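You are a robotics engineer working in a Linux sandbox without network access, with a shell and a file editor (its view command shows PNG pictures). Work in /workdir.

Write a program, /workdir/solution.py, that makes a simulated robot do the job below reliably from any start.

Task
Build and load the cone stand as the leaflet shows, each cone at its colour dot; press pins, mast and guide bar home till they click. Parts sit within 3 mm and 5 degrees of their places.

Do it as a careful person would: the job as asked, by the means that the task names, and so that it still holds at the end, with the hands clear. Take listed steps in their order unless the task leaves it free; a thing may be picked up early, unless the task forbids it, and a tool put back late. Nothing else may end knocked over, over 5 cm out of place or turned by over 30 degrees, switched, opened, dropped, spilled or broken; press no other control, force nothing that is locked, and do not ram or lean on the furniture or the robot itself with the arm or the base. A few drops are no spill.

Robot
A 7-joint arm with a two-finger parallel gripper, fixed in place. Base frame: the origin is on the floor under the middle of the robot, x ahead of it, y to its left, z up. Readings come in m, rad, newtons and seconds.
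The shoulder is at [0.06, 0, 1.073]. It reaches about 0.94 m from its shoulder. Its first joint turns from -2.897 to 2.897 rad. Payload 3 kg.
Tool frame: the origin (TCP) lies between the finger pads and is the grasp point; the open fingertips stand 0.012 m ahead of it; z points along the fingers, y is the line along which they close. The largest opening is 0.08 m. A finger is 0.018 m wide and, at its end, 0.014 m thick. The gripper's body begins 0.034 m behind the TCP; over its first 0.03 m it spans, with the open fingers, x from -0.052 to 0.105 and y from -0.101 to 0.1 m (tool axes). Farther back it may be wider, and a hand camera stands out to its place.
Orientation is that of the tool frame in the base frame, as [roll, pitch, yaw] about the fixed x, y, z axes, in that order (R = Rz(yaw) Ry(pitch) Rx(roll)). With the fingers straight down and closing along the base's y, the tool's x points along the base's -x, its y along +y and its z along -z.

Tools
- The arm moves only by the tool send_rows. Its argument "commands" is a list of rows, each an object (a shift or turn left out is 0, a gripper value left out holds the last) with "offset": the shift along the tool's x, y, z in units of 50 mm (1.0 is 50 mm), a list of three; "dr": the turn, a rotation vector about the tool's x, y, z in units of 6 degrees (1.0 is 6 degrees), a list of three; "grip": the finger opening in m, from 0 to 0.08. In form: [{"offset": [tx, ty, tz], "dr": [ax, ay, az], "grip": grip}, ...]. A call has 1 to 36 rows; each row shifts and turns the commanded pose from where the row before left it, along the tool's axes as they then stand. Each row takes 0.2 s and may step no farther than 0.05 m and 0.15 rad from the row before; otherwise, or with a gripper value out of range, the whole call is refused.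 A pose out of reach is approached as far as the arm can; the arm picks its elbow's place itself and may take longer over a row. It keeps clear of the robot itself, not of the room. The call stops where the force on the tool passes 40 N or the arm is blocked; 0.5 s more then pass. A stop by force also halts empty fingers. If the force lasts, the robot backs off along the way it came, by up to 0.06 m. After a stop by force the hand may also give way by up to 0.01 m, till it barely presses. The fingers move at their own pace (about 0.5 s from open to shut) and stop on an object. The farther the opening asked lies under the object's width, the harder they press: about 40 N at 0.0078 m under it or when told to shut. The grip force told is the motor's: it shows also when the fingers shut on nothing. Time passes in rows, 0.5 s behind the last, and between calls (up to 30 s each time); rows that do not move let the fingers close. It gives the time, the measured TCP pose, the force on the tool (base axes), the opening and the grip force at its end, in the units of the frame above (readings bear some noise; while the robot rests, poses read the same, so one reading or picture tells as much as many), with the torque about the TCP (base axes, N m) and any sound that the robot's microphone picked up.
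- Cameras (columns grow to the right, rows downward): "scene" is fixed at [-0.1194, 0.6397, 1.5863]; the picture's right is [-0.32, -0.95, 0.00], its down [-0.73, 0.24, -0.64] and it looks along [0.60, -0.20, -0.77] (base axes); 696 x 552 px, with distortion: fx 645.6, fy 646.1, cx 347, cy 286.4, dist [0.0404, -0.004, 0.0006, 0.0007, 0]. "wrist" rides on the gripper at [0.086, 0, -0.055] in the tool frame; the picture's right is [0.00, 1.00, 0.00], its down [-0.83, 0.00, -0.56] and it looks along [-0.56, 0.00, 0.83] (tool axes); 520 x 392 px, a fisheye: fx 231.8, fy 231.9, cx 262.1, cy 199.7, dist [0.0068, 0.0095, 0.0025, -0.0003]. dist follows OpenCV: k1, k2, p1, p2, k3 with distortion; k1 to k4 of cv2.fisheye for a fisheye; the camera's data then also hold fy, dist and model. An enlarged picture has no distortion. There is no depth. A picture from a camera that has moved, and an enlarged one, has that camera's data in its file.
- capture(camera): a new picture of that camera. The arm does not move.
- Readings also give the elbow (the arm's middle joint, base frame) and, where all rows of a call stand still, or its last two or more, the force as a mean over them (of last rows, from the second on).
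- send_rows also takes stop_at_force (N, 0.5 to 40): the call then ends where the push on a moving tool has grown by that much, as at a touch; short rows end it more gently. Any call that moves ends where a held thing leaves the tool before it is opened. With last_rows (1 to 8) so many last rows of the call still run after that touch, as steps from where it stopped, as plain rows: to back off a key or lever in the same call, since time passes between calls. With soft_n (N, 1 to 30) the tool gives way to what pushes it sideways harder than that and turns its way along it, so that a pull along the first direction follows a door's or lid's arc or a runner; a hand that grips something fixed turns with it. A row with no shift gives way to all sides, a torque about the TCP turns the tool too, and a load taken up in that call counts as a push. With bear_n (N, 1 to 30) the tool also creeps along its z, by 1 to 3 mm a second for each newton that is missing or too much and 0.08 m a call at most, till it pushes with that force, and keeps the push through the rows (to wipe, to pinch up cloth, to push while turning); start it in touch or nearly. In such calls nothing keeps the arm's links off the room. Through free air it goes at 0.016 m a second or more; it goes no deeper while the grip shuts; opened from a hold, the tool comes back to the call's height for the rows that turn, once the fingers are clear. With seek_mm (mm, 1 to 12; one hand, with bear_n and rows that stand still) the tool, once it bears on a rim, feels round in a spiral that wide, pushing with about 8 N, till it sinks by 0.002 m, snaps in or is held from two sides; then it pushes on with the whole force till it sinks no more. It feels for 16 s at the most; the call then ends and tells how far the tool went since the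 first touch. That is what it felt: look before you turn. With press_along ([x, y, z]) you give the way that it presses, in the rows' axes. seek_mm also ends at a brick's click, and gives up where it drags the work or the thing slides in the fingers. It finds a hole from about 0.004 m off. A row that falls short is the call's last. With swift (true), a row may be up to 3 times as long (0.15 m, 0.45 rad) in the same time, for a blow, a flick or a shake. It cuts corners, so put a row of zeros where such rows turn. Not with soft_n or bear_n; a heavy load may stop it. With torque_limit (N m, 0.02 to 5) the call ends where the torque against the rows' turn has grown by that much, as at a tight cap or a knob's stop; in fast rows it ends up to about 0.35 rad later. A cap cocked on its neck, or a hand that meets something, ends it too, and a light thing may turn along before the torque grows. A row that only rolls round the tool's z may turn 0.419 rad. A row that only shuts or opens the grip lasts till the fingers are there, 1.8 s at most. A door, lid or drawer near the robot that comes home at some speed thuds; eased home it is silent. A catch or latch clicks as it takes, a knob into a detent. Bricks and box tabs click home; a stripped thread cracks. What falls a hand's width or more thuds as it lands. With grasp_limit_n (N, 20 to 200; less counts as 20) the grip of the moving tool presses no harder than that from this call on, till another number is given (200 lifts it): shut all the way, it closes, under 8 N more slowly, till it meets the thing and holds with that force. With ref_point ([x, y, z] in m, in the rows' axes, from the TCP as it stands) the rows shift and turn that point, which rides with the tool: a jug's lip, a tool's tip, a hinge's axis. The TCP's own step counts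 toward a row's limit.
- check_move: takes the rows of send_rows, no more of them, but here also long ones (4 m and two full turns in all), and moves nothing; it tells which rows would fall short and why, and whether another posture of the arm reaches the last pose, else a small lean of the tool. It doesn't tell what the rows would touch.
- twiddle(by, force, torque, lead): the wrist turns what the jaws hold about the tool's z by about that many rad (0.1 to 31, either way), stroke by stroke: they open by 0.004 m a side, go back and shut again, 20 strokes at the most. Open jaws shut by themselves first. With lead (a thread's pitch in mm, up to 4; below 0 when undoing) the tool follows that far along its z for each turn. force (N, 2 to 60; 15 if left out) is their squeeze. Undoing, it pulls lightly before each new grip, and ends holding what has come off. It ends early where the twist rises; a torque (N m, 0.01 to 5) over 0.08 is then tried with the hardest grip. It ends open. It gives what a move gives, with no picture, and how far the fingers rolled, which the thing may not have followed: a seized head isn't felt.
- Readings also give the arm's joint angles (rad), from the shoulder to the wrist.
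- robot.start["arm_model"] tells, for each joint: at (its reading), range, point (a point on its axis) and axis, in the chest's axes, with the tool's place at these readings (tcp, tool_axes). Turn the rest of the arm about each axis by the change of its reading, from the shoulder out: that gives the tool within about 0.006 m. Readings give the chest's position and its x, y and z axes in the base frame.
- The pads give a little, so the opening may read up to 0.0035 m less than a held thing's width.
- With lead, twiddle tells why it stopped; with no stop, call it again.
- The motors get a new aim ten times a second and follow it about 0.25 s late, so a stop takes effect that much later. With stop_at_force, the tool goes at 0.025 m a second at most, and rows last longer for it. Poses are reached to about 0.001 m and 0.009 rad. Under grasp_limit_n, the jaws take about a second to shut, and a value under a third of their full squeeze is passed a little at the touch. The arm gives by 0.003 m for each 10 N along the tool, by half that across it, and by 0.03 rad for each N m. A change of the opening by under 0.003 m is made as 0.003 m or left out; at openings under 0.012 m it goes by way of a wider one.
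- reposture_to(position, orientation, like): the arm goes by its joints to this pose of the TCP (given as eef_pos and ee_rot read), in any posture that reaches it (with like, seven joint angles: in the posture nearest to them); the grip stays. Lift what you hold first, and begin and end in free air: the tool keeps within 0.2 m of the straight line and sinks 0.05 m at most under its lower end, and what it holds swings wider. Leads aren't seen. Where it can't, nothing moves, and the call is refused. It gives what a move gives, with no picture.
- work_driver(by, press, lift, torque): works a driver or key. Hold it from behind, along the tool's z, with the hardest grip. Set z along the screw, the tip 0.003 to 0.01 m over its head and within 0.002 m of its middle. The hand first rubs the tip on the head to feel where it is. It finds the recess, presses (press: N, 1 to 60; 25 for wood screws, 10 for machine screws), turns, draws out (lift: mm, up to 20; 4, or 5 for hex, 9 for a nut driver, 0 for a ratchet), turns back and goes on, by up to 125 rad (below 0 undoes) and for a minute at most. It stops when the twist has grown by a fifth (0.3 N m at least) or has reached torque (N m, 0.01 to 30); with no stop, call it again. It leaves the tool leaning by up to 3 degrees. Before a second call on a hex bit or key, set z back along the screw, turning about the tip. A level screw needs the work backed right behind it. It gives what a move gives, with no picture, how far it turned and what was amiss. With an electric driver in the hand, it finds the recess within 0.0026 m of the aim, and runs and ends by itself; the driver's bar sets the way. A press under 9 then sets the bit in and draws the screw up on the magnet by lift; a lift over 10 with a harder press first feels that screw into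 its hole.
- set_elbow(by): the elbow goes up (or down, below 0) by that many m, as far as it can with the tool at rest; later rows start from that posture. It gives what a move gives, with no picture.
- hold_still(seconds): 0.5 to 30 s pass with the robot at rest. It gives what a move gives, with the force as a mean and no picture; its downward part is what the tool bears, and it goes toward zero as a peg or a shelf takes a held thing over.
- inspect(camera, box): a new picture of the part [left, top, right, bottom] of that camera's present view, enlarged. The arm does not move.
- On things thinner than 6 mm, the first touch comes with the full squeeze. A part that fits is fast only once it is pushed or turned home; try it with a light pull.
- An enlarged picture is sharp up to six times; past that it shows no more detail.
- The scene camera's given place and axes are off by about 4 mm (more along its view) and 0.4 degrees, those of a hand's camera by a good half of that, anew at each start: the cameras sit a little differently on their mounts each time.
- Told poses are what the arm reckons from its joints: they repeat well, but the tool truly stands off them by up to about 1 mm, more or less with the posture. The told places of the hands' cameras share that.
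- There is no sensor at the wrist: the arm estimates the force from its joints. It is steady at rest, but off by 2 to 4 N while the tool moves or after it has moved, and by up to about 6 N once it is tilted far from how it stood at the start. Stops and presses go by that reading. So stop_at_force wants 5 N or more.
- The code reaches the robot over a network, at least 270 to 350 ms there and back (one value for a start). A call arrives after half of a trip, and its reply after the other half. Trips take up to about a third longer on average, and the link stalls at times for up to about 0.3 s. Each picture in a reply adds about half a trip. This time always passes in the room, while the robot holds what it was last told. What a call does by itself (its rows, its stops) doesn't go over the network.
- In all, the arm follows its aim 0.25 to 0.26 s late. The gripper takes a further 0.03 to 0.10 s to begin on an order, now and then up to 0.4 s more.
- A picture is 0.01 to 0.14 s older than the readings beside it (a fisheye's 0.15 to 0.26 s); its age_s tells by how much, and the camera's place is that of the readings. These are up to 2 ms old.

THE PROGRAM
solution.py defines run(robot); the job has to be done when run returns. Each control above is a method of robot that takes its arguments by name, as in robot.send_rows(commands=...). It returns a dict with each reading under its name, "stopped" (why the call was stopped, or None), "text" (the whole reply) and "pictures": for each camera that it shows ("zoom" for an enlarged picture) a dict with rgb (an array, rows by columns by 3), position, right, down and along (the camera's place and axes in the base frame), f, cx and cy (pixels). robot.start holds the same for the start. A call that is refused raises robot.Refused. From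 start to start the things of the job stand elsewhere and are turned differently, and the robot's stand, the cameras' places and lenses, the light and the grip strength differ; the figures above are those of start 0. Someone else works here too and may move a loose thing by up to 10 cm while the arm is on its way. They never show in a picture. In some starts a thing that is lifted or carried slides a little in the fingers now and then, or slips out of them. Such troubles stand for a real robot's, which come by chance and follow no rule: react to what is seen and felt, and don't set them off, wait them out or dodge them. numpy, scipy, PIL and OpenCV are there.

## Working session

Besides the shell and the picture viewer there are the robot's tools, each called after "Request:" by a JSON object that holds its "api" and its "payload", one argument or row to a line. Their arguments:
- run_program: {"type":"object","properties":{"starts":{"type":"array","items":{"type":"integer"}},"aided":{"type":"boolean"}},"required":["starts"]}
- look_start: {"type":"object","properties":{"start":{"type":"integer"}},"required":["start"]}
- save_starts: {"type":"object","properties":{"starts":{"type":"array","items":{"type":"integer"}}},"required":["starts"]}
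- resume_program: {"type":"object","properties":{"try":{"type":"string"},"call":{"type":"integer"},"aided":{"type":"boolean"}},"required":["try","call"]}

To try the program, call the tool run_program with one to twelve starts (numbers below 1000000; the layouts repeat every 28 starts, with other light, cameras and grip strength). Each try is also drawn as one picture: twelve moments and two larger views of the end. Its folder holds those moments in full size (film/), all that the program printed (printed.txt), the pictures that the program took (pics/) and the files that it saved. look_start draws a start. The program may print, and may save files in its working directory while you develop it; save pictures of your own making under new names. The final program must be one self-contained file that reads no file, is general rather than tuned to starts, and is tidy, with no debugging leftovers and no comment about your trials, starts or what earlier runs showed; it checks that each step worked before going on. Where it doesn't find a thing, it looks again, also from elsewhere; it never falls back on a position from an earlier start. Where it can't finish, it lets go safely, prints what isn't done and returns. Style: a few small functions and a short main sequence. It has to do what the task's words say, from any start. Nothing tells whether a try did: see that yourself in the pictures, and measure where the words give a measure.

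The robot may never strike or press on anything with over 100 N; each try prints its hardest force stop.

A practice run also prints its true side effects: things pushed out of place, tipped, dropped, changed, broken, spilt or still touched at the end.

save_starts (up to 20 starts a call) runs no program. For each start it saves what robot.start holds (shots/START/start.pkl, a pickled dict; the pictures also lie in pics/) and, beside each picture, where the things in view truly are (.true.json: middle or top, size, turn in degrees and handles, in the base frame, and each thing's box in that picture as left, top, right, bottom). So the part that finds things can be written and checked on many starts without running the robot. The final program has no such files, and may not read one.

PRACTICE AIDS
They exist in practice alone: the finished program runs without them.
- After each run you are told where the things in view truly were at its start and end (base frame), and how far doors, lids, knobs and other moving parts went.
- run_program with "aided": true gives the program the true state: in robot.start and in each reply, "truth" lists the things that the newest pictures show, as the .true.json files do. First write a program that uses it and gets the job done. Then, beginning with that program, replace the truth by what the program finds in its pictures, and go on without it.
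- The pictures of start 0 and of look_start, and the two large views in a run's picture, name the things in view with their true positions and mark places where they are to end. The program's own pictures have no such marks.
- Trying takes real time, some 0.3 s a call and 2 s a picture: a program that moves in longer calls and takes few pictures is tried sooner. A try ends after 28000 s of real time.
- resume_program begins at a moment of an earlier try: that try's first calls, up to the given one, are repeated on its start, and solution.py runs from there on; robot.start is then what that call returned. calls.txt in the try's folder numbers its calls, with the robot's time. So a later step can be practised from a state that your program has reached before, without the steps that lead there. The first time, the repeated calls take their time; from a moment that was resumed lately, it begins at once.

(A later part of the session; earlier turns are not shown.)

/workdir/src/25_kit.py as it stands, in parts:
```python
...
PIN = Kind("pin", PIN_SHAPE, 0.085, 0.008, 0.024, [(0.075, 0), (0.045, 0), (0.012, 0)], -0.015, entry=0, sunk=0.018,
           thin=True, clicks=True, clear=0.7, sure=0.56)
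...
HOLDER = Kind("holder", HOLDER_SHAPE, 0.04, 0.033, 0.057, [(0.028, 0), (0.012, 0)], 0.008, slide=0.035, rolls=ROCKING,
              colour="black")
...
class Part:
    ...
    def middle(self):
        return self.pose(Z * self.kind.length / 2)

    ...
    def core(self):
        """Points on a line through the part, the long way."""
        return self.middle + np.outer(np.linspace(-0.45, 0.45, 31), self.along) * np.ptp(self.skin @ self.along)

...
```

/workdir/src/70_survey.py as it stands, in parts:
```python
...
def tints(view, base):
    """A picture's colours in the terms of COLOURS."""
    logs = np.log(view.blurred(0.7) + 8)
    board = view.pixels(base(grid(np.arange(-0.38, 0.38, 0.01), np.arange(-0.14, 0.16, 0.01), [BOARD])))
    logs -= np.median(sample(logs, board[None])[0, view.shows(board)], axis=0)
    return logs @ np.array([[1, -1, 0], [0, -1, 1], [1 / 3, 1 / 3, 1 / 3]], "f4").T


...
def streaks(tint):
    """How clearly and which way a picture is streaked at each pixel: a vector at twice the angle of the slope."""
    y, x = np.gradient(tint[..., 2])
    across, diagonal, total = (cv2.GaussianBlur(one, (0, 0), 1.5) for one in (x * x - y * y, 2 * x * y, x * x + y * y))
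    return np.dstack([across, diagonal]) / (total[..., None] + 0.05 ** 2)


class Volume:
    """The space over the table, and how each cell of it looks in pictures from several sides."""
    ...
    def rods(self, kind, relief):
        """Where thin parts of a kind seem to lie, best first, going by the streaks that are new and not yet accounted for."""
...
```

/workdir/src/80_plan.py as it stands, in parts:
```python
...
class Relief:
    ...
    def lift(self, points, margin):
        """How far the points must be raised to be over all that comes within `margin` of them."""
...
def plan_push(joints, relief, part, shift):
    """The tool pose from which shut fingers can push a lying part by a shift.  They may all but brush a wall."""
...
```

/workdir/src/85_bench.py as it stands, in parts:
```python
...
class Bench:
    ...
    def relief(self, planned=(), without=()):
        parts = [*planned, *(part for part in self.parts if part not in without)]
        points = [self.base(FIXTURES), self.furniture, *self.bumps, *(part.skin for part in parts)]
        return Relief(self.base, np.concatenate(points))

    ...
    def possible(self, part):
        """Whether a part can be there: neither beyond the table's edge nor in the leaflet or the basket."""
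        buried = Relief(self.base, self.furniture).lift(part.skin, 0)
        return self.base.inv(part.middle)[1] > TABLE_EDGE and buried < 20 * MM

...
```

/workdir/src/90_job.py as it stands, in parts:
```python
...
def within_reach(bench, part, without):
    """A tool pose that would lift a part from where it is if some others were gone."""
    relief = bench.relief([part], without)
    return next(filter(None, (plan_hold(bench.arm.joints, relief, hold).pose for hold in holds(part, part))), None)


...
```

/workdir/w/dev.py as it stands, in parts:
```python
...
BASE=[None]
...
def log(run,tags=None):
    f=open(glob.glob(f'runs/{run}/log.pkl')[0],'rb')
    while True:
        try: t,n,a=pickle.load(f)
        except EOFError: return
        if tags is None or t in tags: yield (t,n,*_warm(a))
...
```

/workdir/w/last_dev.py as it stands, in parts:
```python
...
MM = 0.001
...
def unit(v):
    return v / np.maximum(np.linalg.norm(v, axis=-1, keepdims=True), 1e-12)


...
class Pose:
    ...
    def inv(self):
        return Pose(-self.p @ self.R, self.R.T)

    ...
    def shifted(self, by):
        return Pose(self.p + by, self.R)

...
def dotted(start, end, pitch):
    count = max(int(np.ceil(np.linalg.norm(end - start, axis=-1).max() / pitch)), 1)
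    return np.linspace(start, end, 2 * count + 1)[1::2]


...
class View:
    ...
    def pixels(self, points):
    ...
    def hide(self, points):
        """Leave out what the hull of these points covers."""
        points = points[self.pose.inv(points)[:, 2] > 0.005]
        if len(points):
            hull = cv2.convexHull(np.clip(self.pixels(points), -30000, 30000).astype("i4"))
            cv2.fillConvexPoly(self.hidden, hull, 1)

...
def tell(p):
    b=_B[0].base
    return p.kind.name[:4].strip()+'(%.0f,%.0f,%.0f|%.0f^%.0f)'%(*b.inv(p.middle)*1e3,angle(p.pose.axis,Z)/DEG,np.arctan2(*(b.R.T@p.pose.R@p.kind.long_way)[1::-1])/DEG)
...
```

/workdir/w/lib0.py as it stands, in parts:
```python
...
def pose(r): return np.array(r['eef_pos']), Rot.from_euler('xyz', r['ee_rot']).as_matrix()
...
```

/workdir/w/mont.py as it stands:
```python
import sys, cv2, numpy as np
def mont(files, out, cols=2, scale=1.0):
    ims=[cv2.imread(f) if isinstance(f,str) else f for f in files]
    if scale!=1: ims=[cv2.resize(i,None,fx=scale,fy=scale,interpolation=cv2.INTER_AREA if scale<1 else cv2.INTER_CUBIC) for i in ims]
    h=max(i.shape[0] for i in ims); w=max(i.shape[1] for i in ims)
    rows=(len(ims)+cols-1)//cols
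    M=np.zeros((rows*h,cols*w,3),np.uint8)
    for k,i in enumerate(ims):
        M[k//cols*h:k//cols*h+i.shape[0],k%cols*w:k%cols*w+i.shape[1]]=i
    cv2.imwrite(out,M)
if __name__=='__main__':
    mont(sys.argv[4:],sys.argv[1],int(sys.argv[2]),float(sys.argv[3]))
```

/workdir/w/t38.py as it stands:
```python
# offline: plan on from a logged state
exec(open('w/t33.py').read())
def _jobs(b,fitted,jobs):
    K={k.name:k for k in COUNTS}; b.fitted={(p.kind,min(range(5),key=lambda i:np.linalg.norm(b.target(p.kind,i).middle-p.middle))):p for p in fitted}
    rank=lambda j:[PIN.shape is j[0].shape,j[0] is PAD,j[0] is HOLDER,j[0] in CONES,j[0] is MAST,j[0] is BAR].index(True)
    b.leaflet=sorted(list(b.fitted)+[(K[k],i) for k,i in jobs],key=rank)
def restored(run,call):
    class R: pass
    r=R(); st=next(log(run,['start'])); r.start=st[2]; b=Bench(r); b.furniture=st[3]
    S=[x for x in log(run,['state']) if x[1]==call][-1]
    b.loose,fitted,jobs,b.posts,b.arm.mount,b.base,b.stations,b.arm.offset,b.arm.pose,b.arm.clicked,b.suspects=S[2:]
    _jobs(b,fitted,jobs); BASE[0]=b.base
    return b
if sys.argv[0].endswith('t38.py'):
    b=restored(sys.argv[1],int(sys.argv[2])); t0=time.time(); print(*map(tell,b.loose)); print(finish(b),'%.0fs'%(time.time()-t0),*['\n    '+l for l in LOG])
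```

```bash
cd /workdir && grep -v "settle\|press \|HEARD" runs/059_start287/notes.txt | cut -c1-170 | sed -n '3,200p' | grep -v " 0\.0[0-9] *$\| -0\.[0-9]* *$" | head -120
```

```text
[18] PICK pin(16,-101,21|0^159) cost 0.80 rise 0 99 0
[20] pick q 0.69 [-0.9  0.7  0.1] 0.1588
[23] grip 0.0079 34.4 [-0.4 -0.2 -0. ]
[23]   INJECT 8 of 11
[24]   STOPPED injected
[24] TROUBLE the arm was stopped on its way
[76] found 
      pin(-117,0,27|0^0) -> pin(-121,0,9|157^-1) 0.10 
      pin(-149,29,4|83^-45) -> pin(-146,27,3|87^136) 0.58 
[76] PICK pin(-146,27,4|90^136) cost 3.69 rise 10 136 0
[78] pick q 0.58 [-2.5  2.1 -0.5] 0.6574
[81] grip 0.0066 33.9 [-0.3 -0.  -2.4]
[83] hand q 0.63 0.63 [-1.1  0.5  0.2] [-1.1  0.5  0.2] [-0.1  0.1 -0. ] 0.0066 34.3
[90] check q 0.59 [-0.3 -0.5 -1. ] [ 0.2 57.3  0.3]
[90] PICK pin(-135,-101,20|0^-67) cost 0.80 rise 0 113 0
[92] pick q 0.73 [-0.9  0.8  0.5] 1.2604
[95] grip 0.0079 34.1 [ 0.1 -0.2  0.2]
[97] hand q 0.67 0.67 [ 2.   0.2 -0.7] [ 2.5 -0.  -0.7] [0.1 0.4 0. ] 0.0079 33.6
[100] down 2.8 of 0.0 [-0.4 -0.6] [2.1, -1.1, -4.3] False 105 1
[108] check q 0.73 [-0.5  0.5 -0. ] [-0.1  0.  57.3]
[108] PICK pin(-34,-101,21|0^-164) cost 0.80 rise 0 106 0
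[110] pick q 0.68 [-0.8  0.1  0.4] 0.3887
[113] grip 0.0077 34.2 [-0.3  0.5  0.3]
[115] hand q 0.72 0.72 [-0.1  0.   0. ] [-0.6 -0.1  0. ] [ 0.1 -0.3 -0. ] 0.0077 34.1
[118] down 2.1 of 0.0 [-0.2 -0.4] [1.4, 0.7, -3.8] False 105 0
[126] check q 0.75 [-0.3  0.   0.4] [ 0.  -0.5 57.3]
[126] PICK pin(-84,-101,20|0^175) cost 0.80 rise 0 115 0
[128] pick q 0.69 [-0.9  0.9  0.5] 0.6807
[131] grip 0.0075 34.1 [0.1 0.2 0.8]
[131]   INJECT 3 of 11
[132]   STOPPED injected
[132] TROUBLE the arm was stopped on its way
[186] found 
      pin(-37,-60,-3|112^-142) -> pin(-37,-60,-5|70^43) 0.52 
      pin(356,-60,-26|88^92) -> pin(359,-62,-19|91^90) 0.49 
[186] PICK pin(360,-60,-18|90^90) cost 5.37 rise 13 90 40
[188] doubt q 0.31
[191] pick q 0.40 [-0.1 -0.  -0.5] 0.102
[194] grip 0.0068 34.0 [ 0.7  0.3 -2.7]
[197] hand q 0.66 0.66 [ 0.2 -0.  -0.9] [ 0.1  0.4 -0.9] [-0.5 -0.   0. ] 0.0068 33.9
[201] peck 0.0 8.3453 [-1.4, -0.9, -0.9]
[204] peck -1.5 8.7434 [-2.5, -0.2, 0.5]
[209] peck 1.5 14.9479 [-1.9, -0.3, -0.8]
[215] peck -3.0 14.841 [-2.3, -1.8, 0.8]
[223] peck 3.0 14.7498 [-1.4, -1.0, 0.5]
[226] peck -4.5 14.7395 [-1.5, -2.4, -0.1]
[229] peck 4.5 14.652 [-1.5, -0.4, -0.2]
[230] down 19.6 of 0.0 [-4.5 -0.9] [-1.7, -0.3, -0.7] False -165 50
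[232] hand q 0.61 0.61 [ 0.6  0.  -2.3] [ 0.4  0.1 -2.1] [-0.  -0.3 -0. ] 0.0068 33.6
[235] peck 0.0 15.5991 [-0.3, -1.2, 0.9]
[238] peck -1.5 15.6982 [-1.7, -0.8, 0.0]
[242] peck 1.5 15.5012 [-1.9, -0.6, -0.5]
[246] peck -3.0 5.3963 [-2.0, -0.7, -1.1]
[246] down 5.4 of 0.0 [3.5 0. ] [-2.0, -0.7, -1.1] False -165 50
[250] check q 0.66 [ 0.1 -0.5  4.9] [ 0.2 -0.1 57.3]
[250] PICK pin(39,-1,32|0^-38) cost 1.60 rise 0 90 0
[252] pick q 0.65 [-0.3  1.3  0.4] 0.1145
[255] grip 0.0079 34.2 [ 0.4  0.  -0.3]
[257] hand q 0.66 0.66 [ 1.8  0.1 -1.2] [ 0.9  0.1 -1.2] [-0.  -0.7 -0. ] 0.0079 33.9
[262] down 5.0 of 0.0 [-0.9 -0.1] [-0.5, -1.2, -0.6] False 90 1
[271] check q 0.65 [-0.2  0.5  0.3] [-0.4  0.6 57.3]
[271] PUSH pin(-37,-60,-4|70^43) [  0. -35.   0.] [ -9.6 -11.4  19.8] 180 10
[277] pushed [ -9.7 -53.1  20. ] None
[328] found 
      pin(-37,-60,-4|70^43) -> pin(-30,-66,-18|89^32) 0.52 
      pin(-37,-95,-4|70^43) -> pin(-28,-66,-20|89^-150) 0.46 
      pin(-31,-67,-18|93^27) -> pin(-30,-66,-18|90^29) 0.53 
[328] PUSH pin(-30,-66,-18|90^29) [-35.  -0.   0.] [ 27.1 -54.5  -7.1] 90 10
[335] pushed [-14.8 -55.6  -5.4] None
[376] found 
      pin(-30,-66,-18|90^29) -> pin(-64,-66,-16|94^34) 0.49 
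      pin(-65,-66,-18|90^29) -> pin(-65,-65,-19|90^30) 0.50 
      pin(-63,-64,-17|91^28) -> pin(-65,-64,-19|91^30) 0.50
[376] PICK hold(70,-99,-2|0^0) cost 0.02 rise 0 86 0
[378] pick q 0.66 [-0.6  0.6  0.5] 0.3649
[381] grip 0.0319 33.8 [-0.1  0.2  0. ]
[383] hand q 0.57 0.57 [-0.2 -0.2  0.2] [-0.2 -0.2  0.2] [ 0.1  0.1 -0. ] 0.0319 34.7
[390] check q 0.65 [-0.2  1.7  0.2] [-0.1 -0.  57.3]
[390] PUSH pin(-65,-65,-18|90^30) [140.   0.   0.] [-122.9  -80.2   -5.5] 90 25
[395] pushed [-114.3  -79.6   -5.3] stopped in row 1: the force on the tool changed by as much as was asked; the commanded pose now lies on the row's line, as far along a
[472] found 
      pin(-65,-65,-18|90^30) -> pin(-60,-65,-19|91^31) 0.49 
      pin(75,-65,-18|90^30) -> pin(62,-81,-14|74^88) 0.10 
      pin(-59,-65,-17|86^-153) -> pin(-60,-65,-19|89^32) 0.47 
      pin(211,-65,1|168^-10) -> pin(206,-62,-23|8^170) 0.27 
      hold(205,-50,-12|0^0) -> hold(202,-47,-2|0^155) 0.72 
      hold(-420,-190,20|0^0) -> hold(-409,-162,15|93^90) 0.10 
      hold(200,-50,-5|90^-140) -> hold(202,-48,-2|2^-52) 0.69
[472] PUSH pin(-60,-65,-18|90^31) [35.  0.  0.] [-117.2  -78.5   -7. ] 90 10
[480] pushed [-74.8 -79.   -6.6] None
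[521] found 
      pin(-60,-65,-18|90^31) -> pin(-33,-71,-21|91^-152) 0.37 
      pin(-25,-65,-18|90^31) -> pin(-24,-66,-18|92^30) 0.52 
      pin(-25,-67,-14|94^29) -> pin(-23,-65,-18|90^31) 0.51
[521] PUSH pin(-24,-66,-18|90^30) [100.   0.   0.] [-81.5 -79.3  -5.5] 90 25
[527] pushed [ -1.  -78.   -4.2] stopped in row 3: the force on the tool changed by as much as was asked; the commanded pose now lies on the row's line, as far along as t
[568] found 
      pin(76,-66,-18|90^30) -> pin(51,-77,-19|89^10) 0.51 
      pin(52,-75,-19|86^-171) -> pin(51,-78,-19|90^9) 0.49
[568] PUSH pin(51,-77,-18|90^10) [-17.5 -30.3   0. ] [102.2 -61.1  -6.6] 60 25
[573] pushed [ 81.3 -97.4  -5.6] None
[626] found 
      pin(51,-77,-18|90^10) -> pin(36,-89,-20|90^-24) 0.57 
      pin(34,-108,-18|90^10) -> pin(36,-89,-19|88^156) 0.58 
      pin(37,-88,-17|95^156) -> pin(36,-89,-20|91^-24) 0.57 
      pin(308,-115,-3|47^-167) -> pin(319,-108,7|151^19) 0.15 
[626] PICK pin(36,-89,-18|90^156) cost 4.21 rise 10 156 0
[628] doubt q 0.40
[631] pick q 0.48 [-0.1  1.  -0.3] 2.141
[631] REPLAN pin(36,-88,-18|91^-22)
[631] PUSH pin(36,-88,-18|91^-22) [-17.5 -30.3   0. ] [ 76.3 -83.8  -8. ] -120 0
[638] pushed [  55.5 -121.    -7.8] None
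[678] found 
      pin(36,-88,-18|91^-22) -> pin(-10,-86,-4|109^6) 0.16 
      pin(18,-119,-18|91^-22) -> pin(-9,-116,-13|78^-178) 0.18 
[678] TROUBLE it is not in sight and within reach
[706] found 
[706] TROUBLE it is not in sight and within reach
[746] found 
      pin(507,398,68|76^-131) -> pin(509,407,67|71^-105) 0.14
```

```bash
cd /workdir && grep -H -- "-> \(felt\|hold\|purp\|yell\|teal\|red\)" runs/0[345]*/notes.txt | awk '{q=$NF; if (q>=0.18 && q<0.46) print $1, $(NF-1), q}' | sed 's/runs.//; s/.notes.txt://' | sort -k3 -n | awk '{printf "%s %s %s;  ", $1,$2,$3; if (NR%3==0) print ""}' | tail -62; cat > w/t106.py <<'E'
exec(open('w/dev.py').read())
run='059_start287'
S=[x for x in log(run,['survey'])]
base=S[0][3]; BASE[0]=base
t,n,views,*_=[s for s in S if s[1]>680][0]
c=base(np.array([.032,-.115,-.018])); ims=[]
for v in views:
    x,y=np.round(v.pixels(c)).astype(int); x=np.clip(x,60,460); y=np.clip(y,50,340)
    ims.append(cv2.resize(v.rgb[y-50:y+50,x-60:x+60,::-1],None,fx=3.5,fy=3.5,interpolation=cv2.INTER_CUBIC))
mont(ims,'w/a.png',3,1)
E
python3 w/t106.py
```

```text
057_start254 purp(-376,-13,-1|104^-36) 0.18;  057_start257 purp(-119,-6,75|5^154) 0.18;  057_start257 purp(-119,-7,75|6^143) 0.18;  
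057_start257 purp(-122,-20,50|148^76) 0.18;  057_start263 hold(-424,-202,7|87^-90) 0.18;  059_start280 yell(-41,7,51|9^102) 0.18;  
059_start282 yell(-273,106,-0|112^-52) 0.18;  035_start67 hold(-407,-202,17|87^-90) 0.19;  035_start67 hold(-411,-203,5|87^-90) 0.19;  
036_start114 hold(-385,-201,21|92^91) 0.19;  037_start112 yell(-28,8,44|20^31) 0.19;  037_start116 hold(-128,-1,4|52^99) 0.19;  
037_start116 yell(-221,100,-4|89^-106) 0.19;  037_start118 red(-366,158,3|120^-44) 0.19;  037_start121 hold(104,-13,12|61^-168) 0.19;  
057_start262 felt(229,141,-21|166^38) 0.19;  057_start264 hold(-31,-8,20|66^139) 0.19;  057_start264 hold(-35,-15,28|89^97) 0.19;  
057_start264 hold(110,-13,19|41^-162) 0.19;  059_start281 hold(-421,-202,9|88^-90) 0.19;  059_start282 felt(-65,-3,23|93^-32) 0.19;  
059_start283 felt(-114,-17,27|92^100) 0.19;  059_start283 felt(-115,-17,6|86^-98) 0.19;  059_start284 hold(106,-9,23|55^68) 0.19;  
059_start285 hold(-113,3,8|39^-178) 0.19;  035_start67 hold(-380,-202,2|87^-90) 0.20;  035_start67 hold(-385,-202,26|86^-90) 0.20;  
035_start67 hold(-411,-202,15|87^-90) 0.20;  035_start68 hold(-37,-10,5|132^31) 0.20;  035_start68 hold(-374,-202,30|87^-89) 0.20;  
036_start69 hold(-347,-196,13|28^-179) 0.20;  036_start85 hold(554,264,27|21^0) 0.20;  037_start113 red(-293,166,2|114^-56) 0.20;  
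037_start116 hold(-109,-18,-1|111^-91) 0.20;  037_start116 hold(-415,-201,9|87^-90) 0.20;  037_start118 hold(104,-13,13|61^-169) 0.20;  
042_start140 hold(-127,-2,-1|35^170) 0.20;  045_start168 hold(-38,-7,12|36^177) 0.20;  045_start173 hold(65,-130,1|87^90) 0.20;  
045_start174 yell(-69,-2,14|98^10) 0.20;  057_start257 purp(-115,1,52|5^51) 0.20;  057_start257 purp(-118,0,52|2^113) 0.20;  
057_start257 purp(-118,1,52|3^108) 0.20;  057_start257 purp(-118,1,53|3^103) 0.20;  057_start260 hold(105,-8,22|54^69) 0.20;  
057_start263 hold(-26,3,13|134^-89) 0.20;  059_start281 hold(116,-13,16|116^-83) 0.20;  059_start281 yell(-33,-20,44|29^-72) 0.20;  
059_start283 felt(-116,-6,5|95^-113) 0.20;  059_start283 felt(-118,-12,3|70^63) 0.20;  059_start284 purp(-163,7,10|90^2) 0.20;  
035_start66 felt(-382,-245,21|42^47) 0.21;  035_start67 hold(-409,-203,6|87^-91) 0.21;  035_start68 hold(-376,-203,29|87^-90) 0.21;  
035_start68 hold(-76,-203,-12|88^-90) 0.21;  035_start86 hold(-126,8,-4|47^111) 0.21;  036_start114 hold(-399,-203,-19|86^-90) 0.21;  
036_start85 hold(-28,-16,17|91^-92) 0.21;  037_start113 red(131,5,44|21^20) 0.21;  037_start116 hold(-99,-18,24|97^1) 0.21;  
037_start118 red(122,-1,51|7^-19) 0.21;  045_start168 red(116,6,52|10^97) 0.21;  045_start173 hold(33,-10,19|56^60) 0.21;  
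055_start209 hold(33,-9,19|54^60) 0.21;  056_start253 yell(-42,17,44|23^102) 0.21;  057_start254 purp(-113,-21,45|147^97) 0.21;  
057_start257 purp(-117,1,52|3^104) 0.21;  057_start261 hold(413,-99,-15|45^64) 0.21;  057_start261 purp(-122,-18,47|25^-111) 0.21;  
057_start261 red(125,0,50|11^6) 0.21;  057_start264 hold(105,-11,23|53^80) 0.21;  059_start282 hold(33,-9,18|55^61) 0.21;  
059_start283 felt(-116,-12,5|92^-97) 0.21;  059_start283 felt(-116,-5,5|93^-84) 0.21;  059_start283 felt(-116,-5,6|88^-107) 0.21;  
059_start283 felt(-116,-6,6|92^115) 0.21;  059_start283 felt(-116,-7,6|87^107) 0.21;  059_start283 felt(-136,25,12|89^138) 0.21;  
059_start283 felt(-136,25,13|89^-45) 0.21;  059_start283 felt(-141,15,22|90^160) 0.21;  036_start69 felt(-430,-211,-21|154^14) 0.22;  
038_start122 teal(51,-5,48|18^-23) 0.22;  056_start232 hold(-113,-2,9|35^169) 0.22;  057_start260 felt(323,141,-20|166^66) 0.22;  
057_start264 hold(107,-27,16|57^90) 0.22;  059_start283 felt(-141,3,28|91^-166) 0.22;  059_start283 felt(298,53,-35|33^-16) 0.22;  
059_start284 hold(-425,-203,12|87^-90) 0.22;  059_start284 purp(-122,-18,48|24^-108) 0.22;  059_start286 purp(-115,-19,46|25^-83) 0.22;  
035_start67 hold(558,238,42|156^177) 0.23;  035_start67 hold(576,240,27|150^-91) 0.23;  035_start85 felt(-419,-211,-19|26^25) 0.23;  
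035_start86 hold(-387,-199,-5|25^169) 0.23;  035_start86 hold(558,239,42|155^179) 0.23;  036_start114 hold(132,-5,-2|114^17) 0.23;  
036_start69 hold(-385,-200,-5|26^175) 0.23;  036_start69 hold(573,248,42|88^-71) 0.23;  036_start85 hold(571,254,35|141^-174) 0.23;  
037_start113 red(135,1,49|23^3) 0.23;  037_start116 hold(-401,-200,14|87^-90) 0.23;  037_start116 hold(-412,-202,-4|87^-90) 0.23;  
037_start116 hold(-415,-203,-5|87^-90) 0.23;  037_start116 hold(187,-47,-2|98^-79) 0.23;  037_start118 purp(-138,-2,48|26^-175) 0.23;  
037_start118 yell(-50,-8,39|171^7) 0.23;  037_start119 purp(-119,16,43|25^96) 0.23;  057_start264 hold(84,265,17|32^-63) 0.23;  
059_start285 hold(33,-10,21|121^-102) 0.23;  035_start67 hold(565,243,27|149^-93) 0.24;  035_start85 felt(-408,-210,-13|26^-5) 0.24;  
036_start114 felt(-343,-246,24|153^39) 0.24;  036_start114 felt(-421,-229,-6|154^16) 0.24;  036_start114 felt(-439,-247,-17|153^-24) 0.24;  
036_start69 hold(568,254,16|32^90) 0.24;  037_start116 yell(-31,7,49|16^43) 0.24;  038_start122 red(132,7,44|23^21) 0.24;  
057_start257 teal(19,3,46|27^174) 0.24;  035_start66 felt(-395,-238,5|154^-32) 0.25;  035_start68 hold(-76,-203,-12|88^-90) 0.25;  
035_start85 felt(-418,-212,-27|27^-18) 0.25;  036_start114 hold(562,231,40|154^177) 0.25;  037_start116 hold(339,-31,-8|33^-21) 0.25;  
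045_start170 red(131,5,43|22^20) 0.25;  059_start282 yell(-44,7,50|11^131) 0.25;  059_start283 felt(280,34,-15|33^49) 0.25;  
035_start66 felt(-425,-244,-20|27^-2) 0.26;  035_start67 hold(578,241,28|20^-0) 0.26;  035_start85 felt(-401,-210,-12|154^12) 0.26;  
035_start86 hold(569,249,36|140^-173) 0.26;  059_start282 yell(-38,5,51|7^70) 0.26;  035_start66 felt(-428,-244,-21|28^-1) 0.27;  
035_start67 hold(566,260,16|30^90) 0.27;  035_start85 felt(-411,-212,-22|27^-7) 0.27;  035_start85 felt(-415,-212,-25|27^-3) 0.27;  
035_start85 felt(-417,-212,-37|151^-7) 0.27;  036_start114 felt(-465,-239,-50|27^-14) 0.27;  037_start113 teal(40,5,52|7^73) 0.27;  
057_start262 felt(146,1,11|91^1) 0.27;  057_start264 hold(103,-24,11|59^90) 0.27;  057_start264 hold(107,-22,6|117^-90) 0.27;  
057_start264 hold(108,-22,8|118^-90) 0.27;  057_start264 hold(99,-61,-4|114^-90) 0.27;  035_start85 felt(-439,-213,-49|27^46) 0.28;  
037_start116 hold(105,-24,12|65^90) 0.28;  037_start116 hold(339,-32,-8|31^-21) 0.28;  057_start264 hold(107,-21,6|117^-90) 0.28;  
057_start264 hold(107,-21,6|118^-90) 0.28;  057_start264 hold(107,-21,6|118^-90) 0.28;  036_start114 hold(566,253,14|33^90) 0.29;  
035_start85 felt(-436,-213,-46|152^-10) 0.30;  035_start67 hold(570,247,24|30^90) 0.32;  035_start67 hold(-6,271,-9|46^-119) 0.33;  
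035_start67 hold(560,240,29|30^90) 0.33;  035_start67 hold(564,258,19|30^90) 0.33;  035_start67 hold(568,250,22|30^90) 0.34;  
035_start67 hold(80,263,-24|37^93) 0.34;  035_start67 hold(84,259,-14|35^92) 0.34;  035_start67 hold(77,264,-23|36^92) 0.35;  
035_start67 hold(82,259,-15|36^92) 0.37;  035_start67 hold(80,259,0|34^91) 0.38;  035_start67 hold(83,259,-5|35^92) 0.38;  
035_start67 hold(83,260,-16|36^91) 0.38;  035_start86 hold(79,263,-5|35^97) 0.38;  035_start67 hold(552,215,43|30^90) 0.39;  
035_start67 hold(78,268,4|147^-86) 0.39;  035_start67 hold(79,266,-4|34^91) 0.39;  057_start264 hold(74,277,3|33^101) 0.39;  
035_start67 hold(78,268,4|148^-87) 0.40;  036_start85 hold(17,253,1|147^-88) 0.40;  037_start118 purp(-471,-79,-8|96^-174) 0.40;  
038_start122 red(-310,296,-6|94^17) 0.40;  035_start67 hold(79,258,-4|34^91) 0.41;  035_start67 hold(79,258,-4|35^93) 0.41;  
038_start122 red(-310,295,-6|94^18) 0.41;  057_start261 hold(432,-103,-15|101^-5) 0.41;  038_start122 red(-310,296,-5|95^16) 0.42;  
038_start122 red(-311,296,-6|94^16) 0.42;  036_start85 hold(15,236,12|147^-89) 0.43;  038_start122 red(-310,295,-6|95^17) 0.43;  
038_start122 red(-310,296,-5|94^16) 0.43;  038_start122 red(-311,296,-6|94^17) 0.43;  038_start122 red(-310,295,-5|95^17) 0.44;  
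037_start121 hold(435,-101,-16|98^-5) 0.45;  037_start121 hold(435,-101,-16|98^-5) 0.45;  038_start122 red(-310,296,-6|94^17) 0.45;  
```

View /workdir/w/a.png

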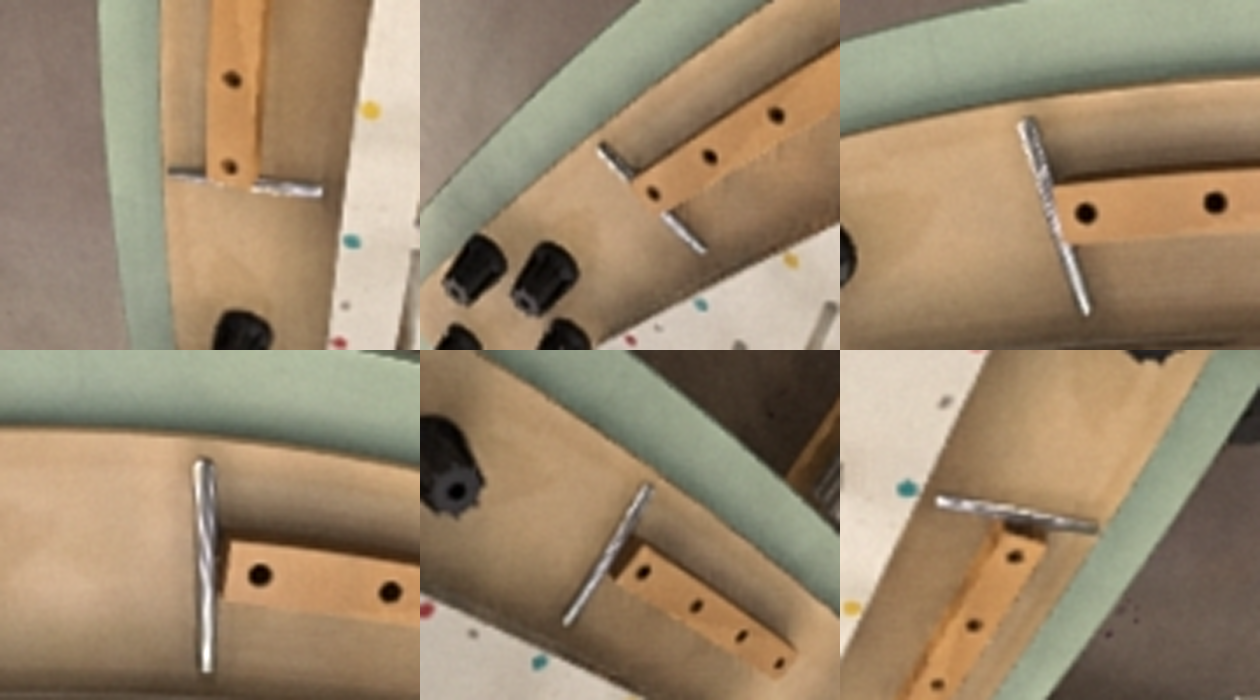

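```bash
cd /workdir && grep -n -B3 -A8 "hold(187,-47\|hold(339,-31" runs/037_start116/notes.txt | cut -c1-130 | head -40; cat > w/t107.py <<'E'
import sys; sys.argv=sys.argv[:1]
exec(open('w/t38.py').read())
run='059_start287'
S=[x for x in log(run,['survey'])]
b=restored(run,678); first=[tints(v,b.base) for v in S[0][2]]
print(*map(tell,b.loose))
for s in [s for s in S if s[1]>640][:3]:
    views=s[2]
    for view, part in itertools.product(views, b.parts): view.hide(part.skin)
    vol=Volume(b.base,views,first)
    print(s[1],[(tell(r),b.possible(r)) for r in vol.rods(PIN,b.relief())])
ims=[]
for v,t,c in zip(views,vol.tints,vol.changes):
    m=np.linalg.norm(streaks(t),axis=-1)*c*(v.hidden==0)
    ims.append(np.uint8(v.rgb[...,::-1]*0.4+np.dstack([0*m,m,m])*150))
mont(ims,'w/a.png',3,0.9)
E
python3 w/t107.py
```

```text
77-      hold(298,-55,-2|0^3) -> hold(298,-55,14|155^-127) 0.02 
78-      hold(-117,0,28|0^165) -> hold(-109,-18,-1|111^-91) 0.20 
79-      hold(200,-45,-12|0^0) -> hold(198,-41,-2|0^-64) 0.68 
80:      hold(195,-45,-5|90^-140) -> hold(187,-47,-2|98^-79) 0.23 
81-      hold(-405,-195,16|90^170) -> hold(-401,-200,14|87^-90) 0.23
82-[209] PICK hold(379,-138,-2|0^-141) cost 0.12 rise 0 57 0
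83-[211] doubt q 0.03
84-[214] pick q 0.07 [-4.1  1.9 -1.9] 2.8188
85-[214] TROUBLE it is no longer where it was
86-[258] found 
87-      hold(379,-138,-2|0^-141) -> hold(368,-134,-25|103^-178) 0.14 
88-      hold(-117,0,28|0^165) -> hold(-99,-18,24|97^1) 0.21 
--
97-[324] found 
98-      hold(333,-62,-2|0^-141) -> hold(335,-23,-6|98^74) 0.55 
99-      hold(-117,0,28|0^165) -> hold(-128,-1,4|52^99) 0.19 
100:      hold(335,-30,-2|0^0) -> hold(339,-31,-8|33^-21) 0.25 
101-      hold(-415,-190,20|0^0) -> hold(-408,-201,21|87^-90) 0.13 
102-      hold(335,-30,-5|90^-110) -> hold(335,-23,-6|97^74) 0.55 
103-      hold(-410,-195,16|90^-170) -> hold(-424,-201,14|87^-89) 0.18
104-[324] PICK hold(176,-86,-2|0^-87) cost 0.12 rise 0 83 0
105-[326] pick q 0.67 [-0.4 -0.6  0. ] 0.4681
106-[329] grip 0.0315 37.3 [ 0.2 -0.1  0.5]
107-[329]   INJECT 2 of 18
108-[330]   STOPPED injected
felt(328,39,-11|0^94) felt(328,128,-11|0^128) felt(236,129,-11|0^-123) felt(236,39,-11|0^131) hold(152,-96,-2|0^0) hold(212,-129,-2|0^0) purp(-373,-87,23|0^-0) yell(-309,151,33|0^0) teal(-254,-13,33|0^0) red(-378,36,33|0^0) mast(166,129,83|0^138) guid(-29,135,-1|0^-0) hold(330,-88,-2|0^0) hold(202,-47,-2|0^0)
652 [('pin(33,-98,-17|87^-85)', np.True_), ('pin(-543,-224,-22|98^-160)', np.False_), ('pin(-555,-231,-31|90^-161)', np.False_), ('pin(-550,-256,-11|78^23)', np.False_), ('pin(-550,-256,-11|78^23)', np.False_), ('pin(-550,-256,-11|78^23)', np.False_), ('pin(-550,-256,-11|78^23)', np.False_), ('pin(-550,-256,-11|78^23)', np.False_)]
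692 [('pin(33,-97,-17|93^98)', np.True_), ('pin(-530,-212,-13|104^-160)', np.False_), ('pin(-534,-212,-13|110^-165)', np.False_), ('pin(-539,-216,-12|101^-159)', np.False_), ('pin(-539,-216,-12|101^-159)', np.False_), ('pin(-539,-216,-12|101^-159)', np.False_), ('pin(-539,-216,-12|101^-159)', np.False_), ('pin(-539,-216,-12|101^-159)', np.False_)]
720 [('pin(33,-98,-16|88^-84)', np.True_), ('pin(450,248,59|110^51)', np.False_), ('pin(566,388,79|69^-106)', np.True_), ('pin(507,398,68|76^-131)', np.True_), ('pin(453,148,57|109^30)', np.False_), ('pin(308,-115,-4|131^11)', np.True_), ('pin(542,302,73|113^55)', np.True_), ('pin(496,118,76|110^37)', np.True_)]
```

View /workdir/w/a.png

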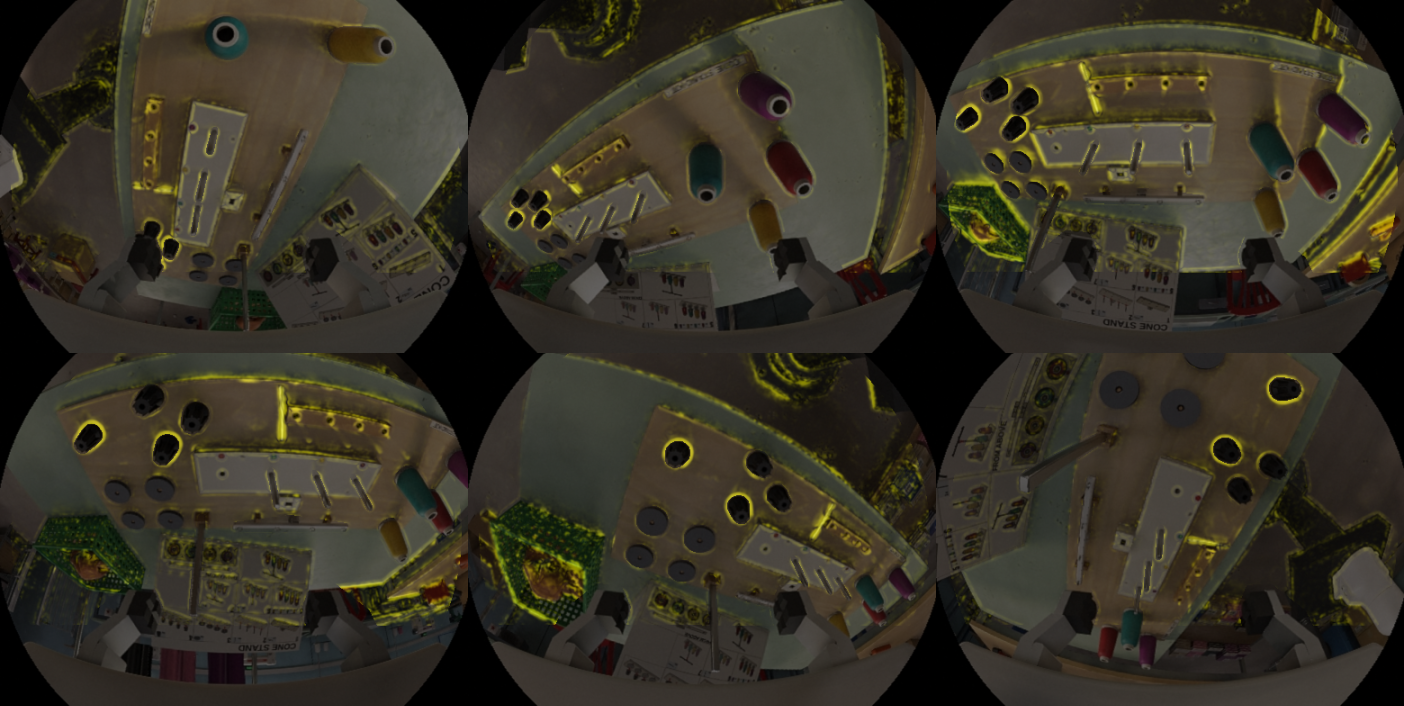

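```bash
cd /workdir && sed -n '/^\[678\] found/,/^\[706\] TROUBLE/p' runs/059_start287/notes.txt | cut -c1-120; cat > w/t108.py <<'E'
import sys; sys.argv=sys.argv[:1]
exec(open('w/t38.py').read())
run='059_start287'
for call in (271,328,376,472,568,631):
    b=restored(run,call); p=[x for x in b.loose if x.kind is PIN][0]
    print(call,tell(p),'z %.1f'%(b.base.inv(p.middle)[2]*1e3),'reach',bool(within_reach(b,p,[])),'alone',bool(within_reach(b,p,b.loose)),[tell(x) for x in b.loose if x.kind is HOLDER])
    rel=b.relief(without=[p]); along=unit(p.along*(1,1,0)); inner=p.core[3:-3]
    for name,way in (('+x',b.base.R[:,0]),('-x',-b.base.R[:,0]),('+a',along),('-a',-along)):
        s=''
        for d in np.arange(0.04,0.3,0.02):
            m=Part(PIN,p.pose.shifted(way*d))
            clear=rel.lift(np.concatenate(dotted(inner,inner+way*d,3*MM)),0)<0
            level=abs(rel.lift(m.middle[None],0)-rel.lift(p.middle[None],0))<2*MM
            st=plan_push(b.arm.joints,rel,p,way*d) if clear and level else None
            s+='C' if not clear else 'L' if not level else 'P' if not st else '*' if within_reach(b,m,[p]) else '.'
            if s[-1] in 'CLP*': break
        print('    ',name,s)
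E
python3 w/t108.py
```

```text
[678] found 
      pin(36,-88,-18|91^-22) -> pin(-10,-86,-4|109^6) 0.16 
      pin(18,-119,-18|91^-22) -> pin(-9,-116,-13|78^-178) 0.18 
      pin(33,-98,-17|87^-85) -> pin(32,-97,-20|89^-83) 0.00
[678] TROUBLE it is not in sight and within reach
[706] found 
      pin(33,-97,-17|93^98) -> pin(32,-97,-20|89^-83) 0.00
[706] TROUBLE it is not in sight and within reach
271 pin(-37,-60,-4|70^43) z -4.5 reach False alone False ['hold(152,-96,-2|0^0)', 'hold(212,-129,-2|0^0)', 'hold(70,-99,-2|0^0)', 'hold(270,-55,-2|0^0)']
     +x L
     -x .*
     +a C
     -a C
328 pin(-30,-66,-18|90^29) z -18.0 reach False alone False ['hold(152,-96,-2|0^0)', 'hold(212,-129,-2|0^0)', 'hold(70,-99,-2|0^0)', 'hold(270,-55,-2|0^0)']
     +x .L
     -x L
     +a C
     -a C
376 pin(-65,-65,-18|90^30) z -18.0 reach False alone False ['hold(152,-96,-2|0^0)', 'hold(212,-129,-2|0^0)', 'hold(70,-99,-2|0^0)', 'hold(270,-55,-2|0^0)']
     +x ......P
     -x P
     +a C
     -a C
472 pin(-60,-65,-18|90^31) z -18.0 reach False alone False ['hold(152,-96,-2|0^0)', 'hold(212,-129,-2|0^0)', 'hold(330,-88,-2|0^0)', 'hold(202,-47,-2|0^0)']
     +x ...L
     -x P
     +a C
     -a C
568 pin(51,-77,-18|90^10) z -18.0 reach False alone False ['hold(152,-96,-2|0^0)', 'hold(212,-129,-2|0^0)', 'hold(330,-88,-2|0^0)', 'hold(202,-47,-2|0^0)']
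     +x L
     -x L
     +a L
     -a C
631 pin(36,-88,-18|91^-22) z -18.3 reach False alone False ['hold(152,-96,-2|0^0)', 'hold(212,-129,-2|0^0)', 'hold(330,-88,-2|0^0)', 'hold(202,-47,-2|0^0)']
     +x L
     -x C
     +a L
     -a L
```

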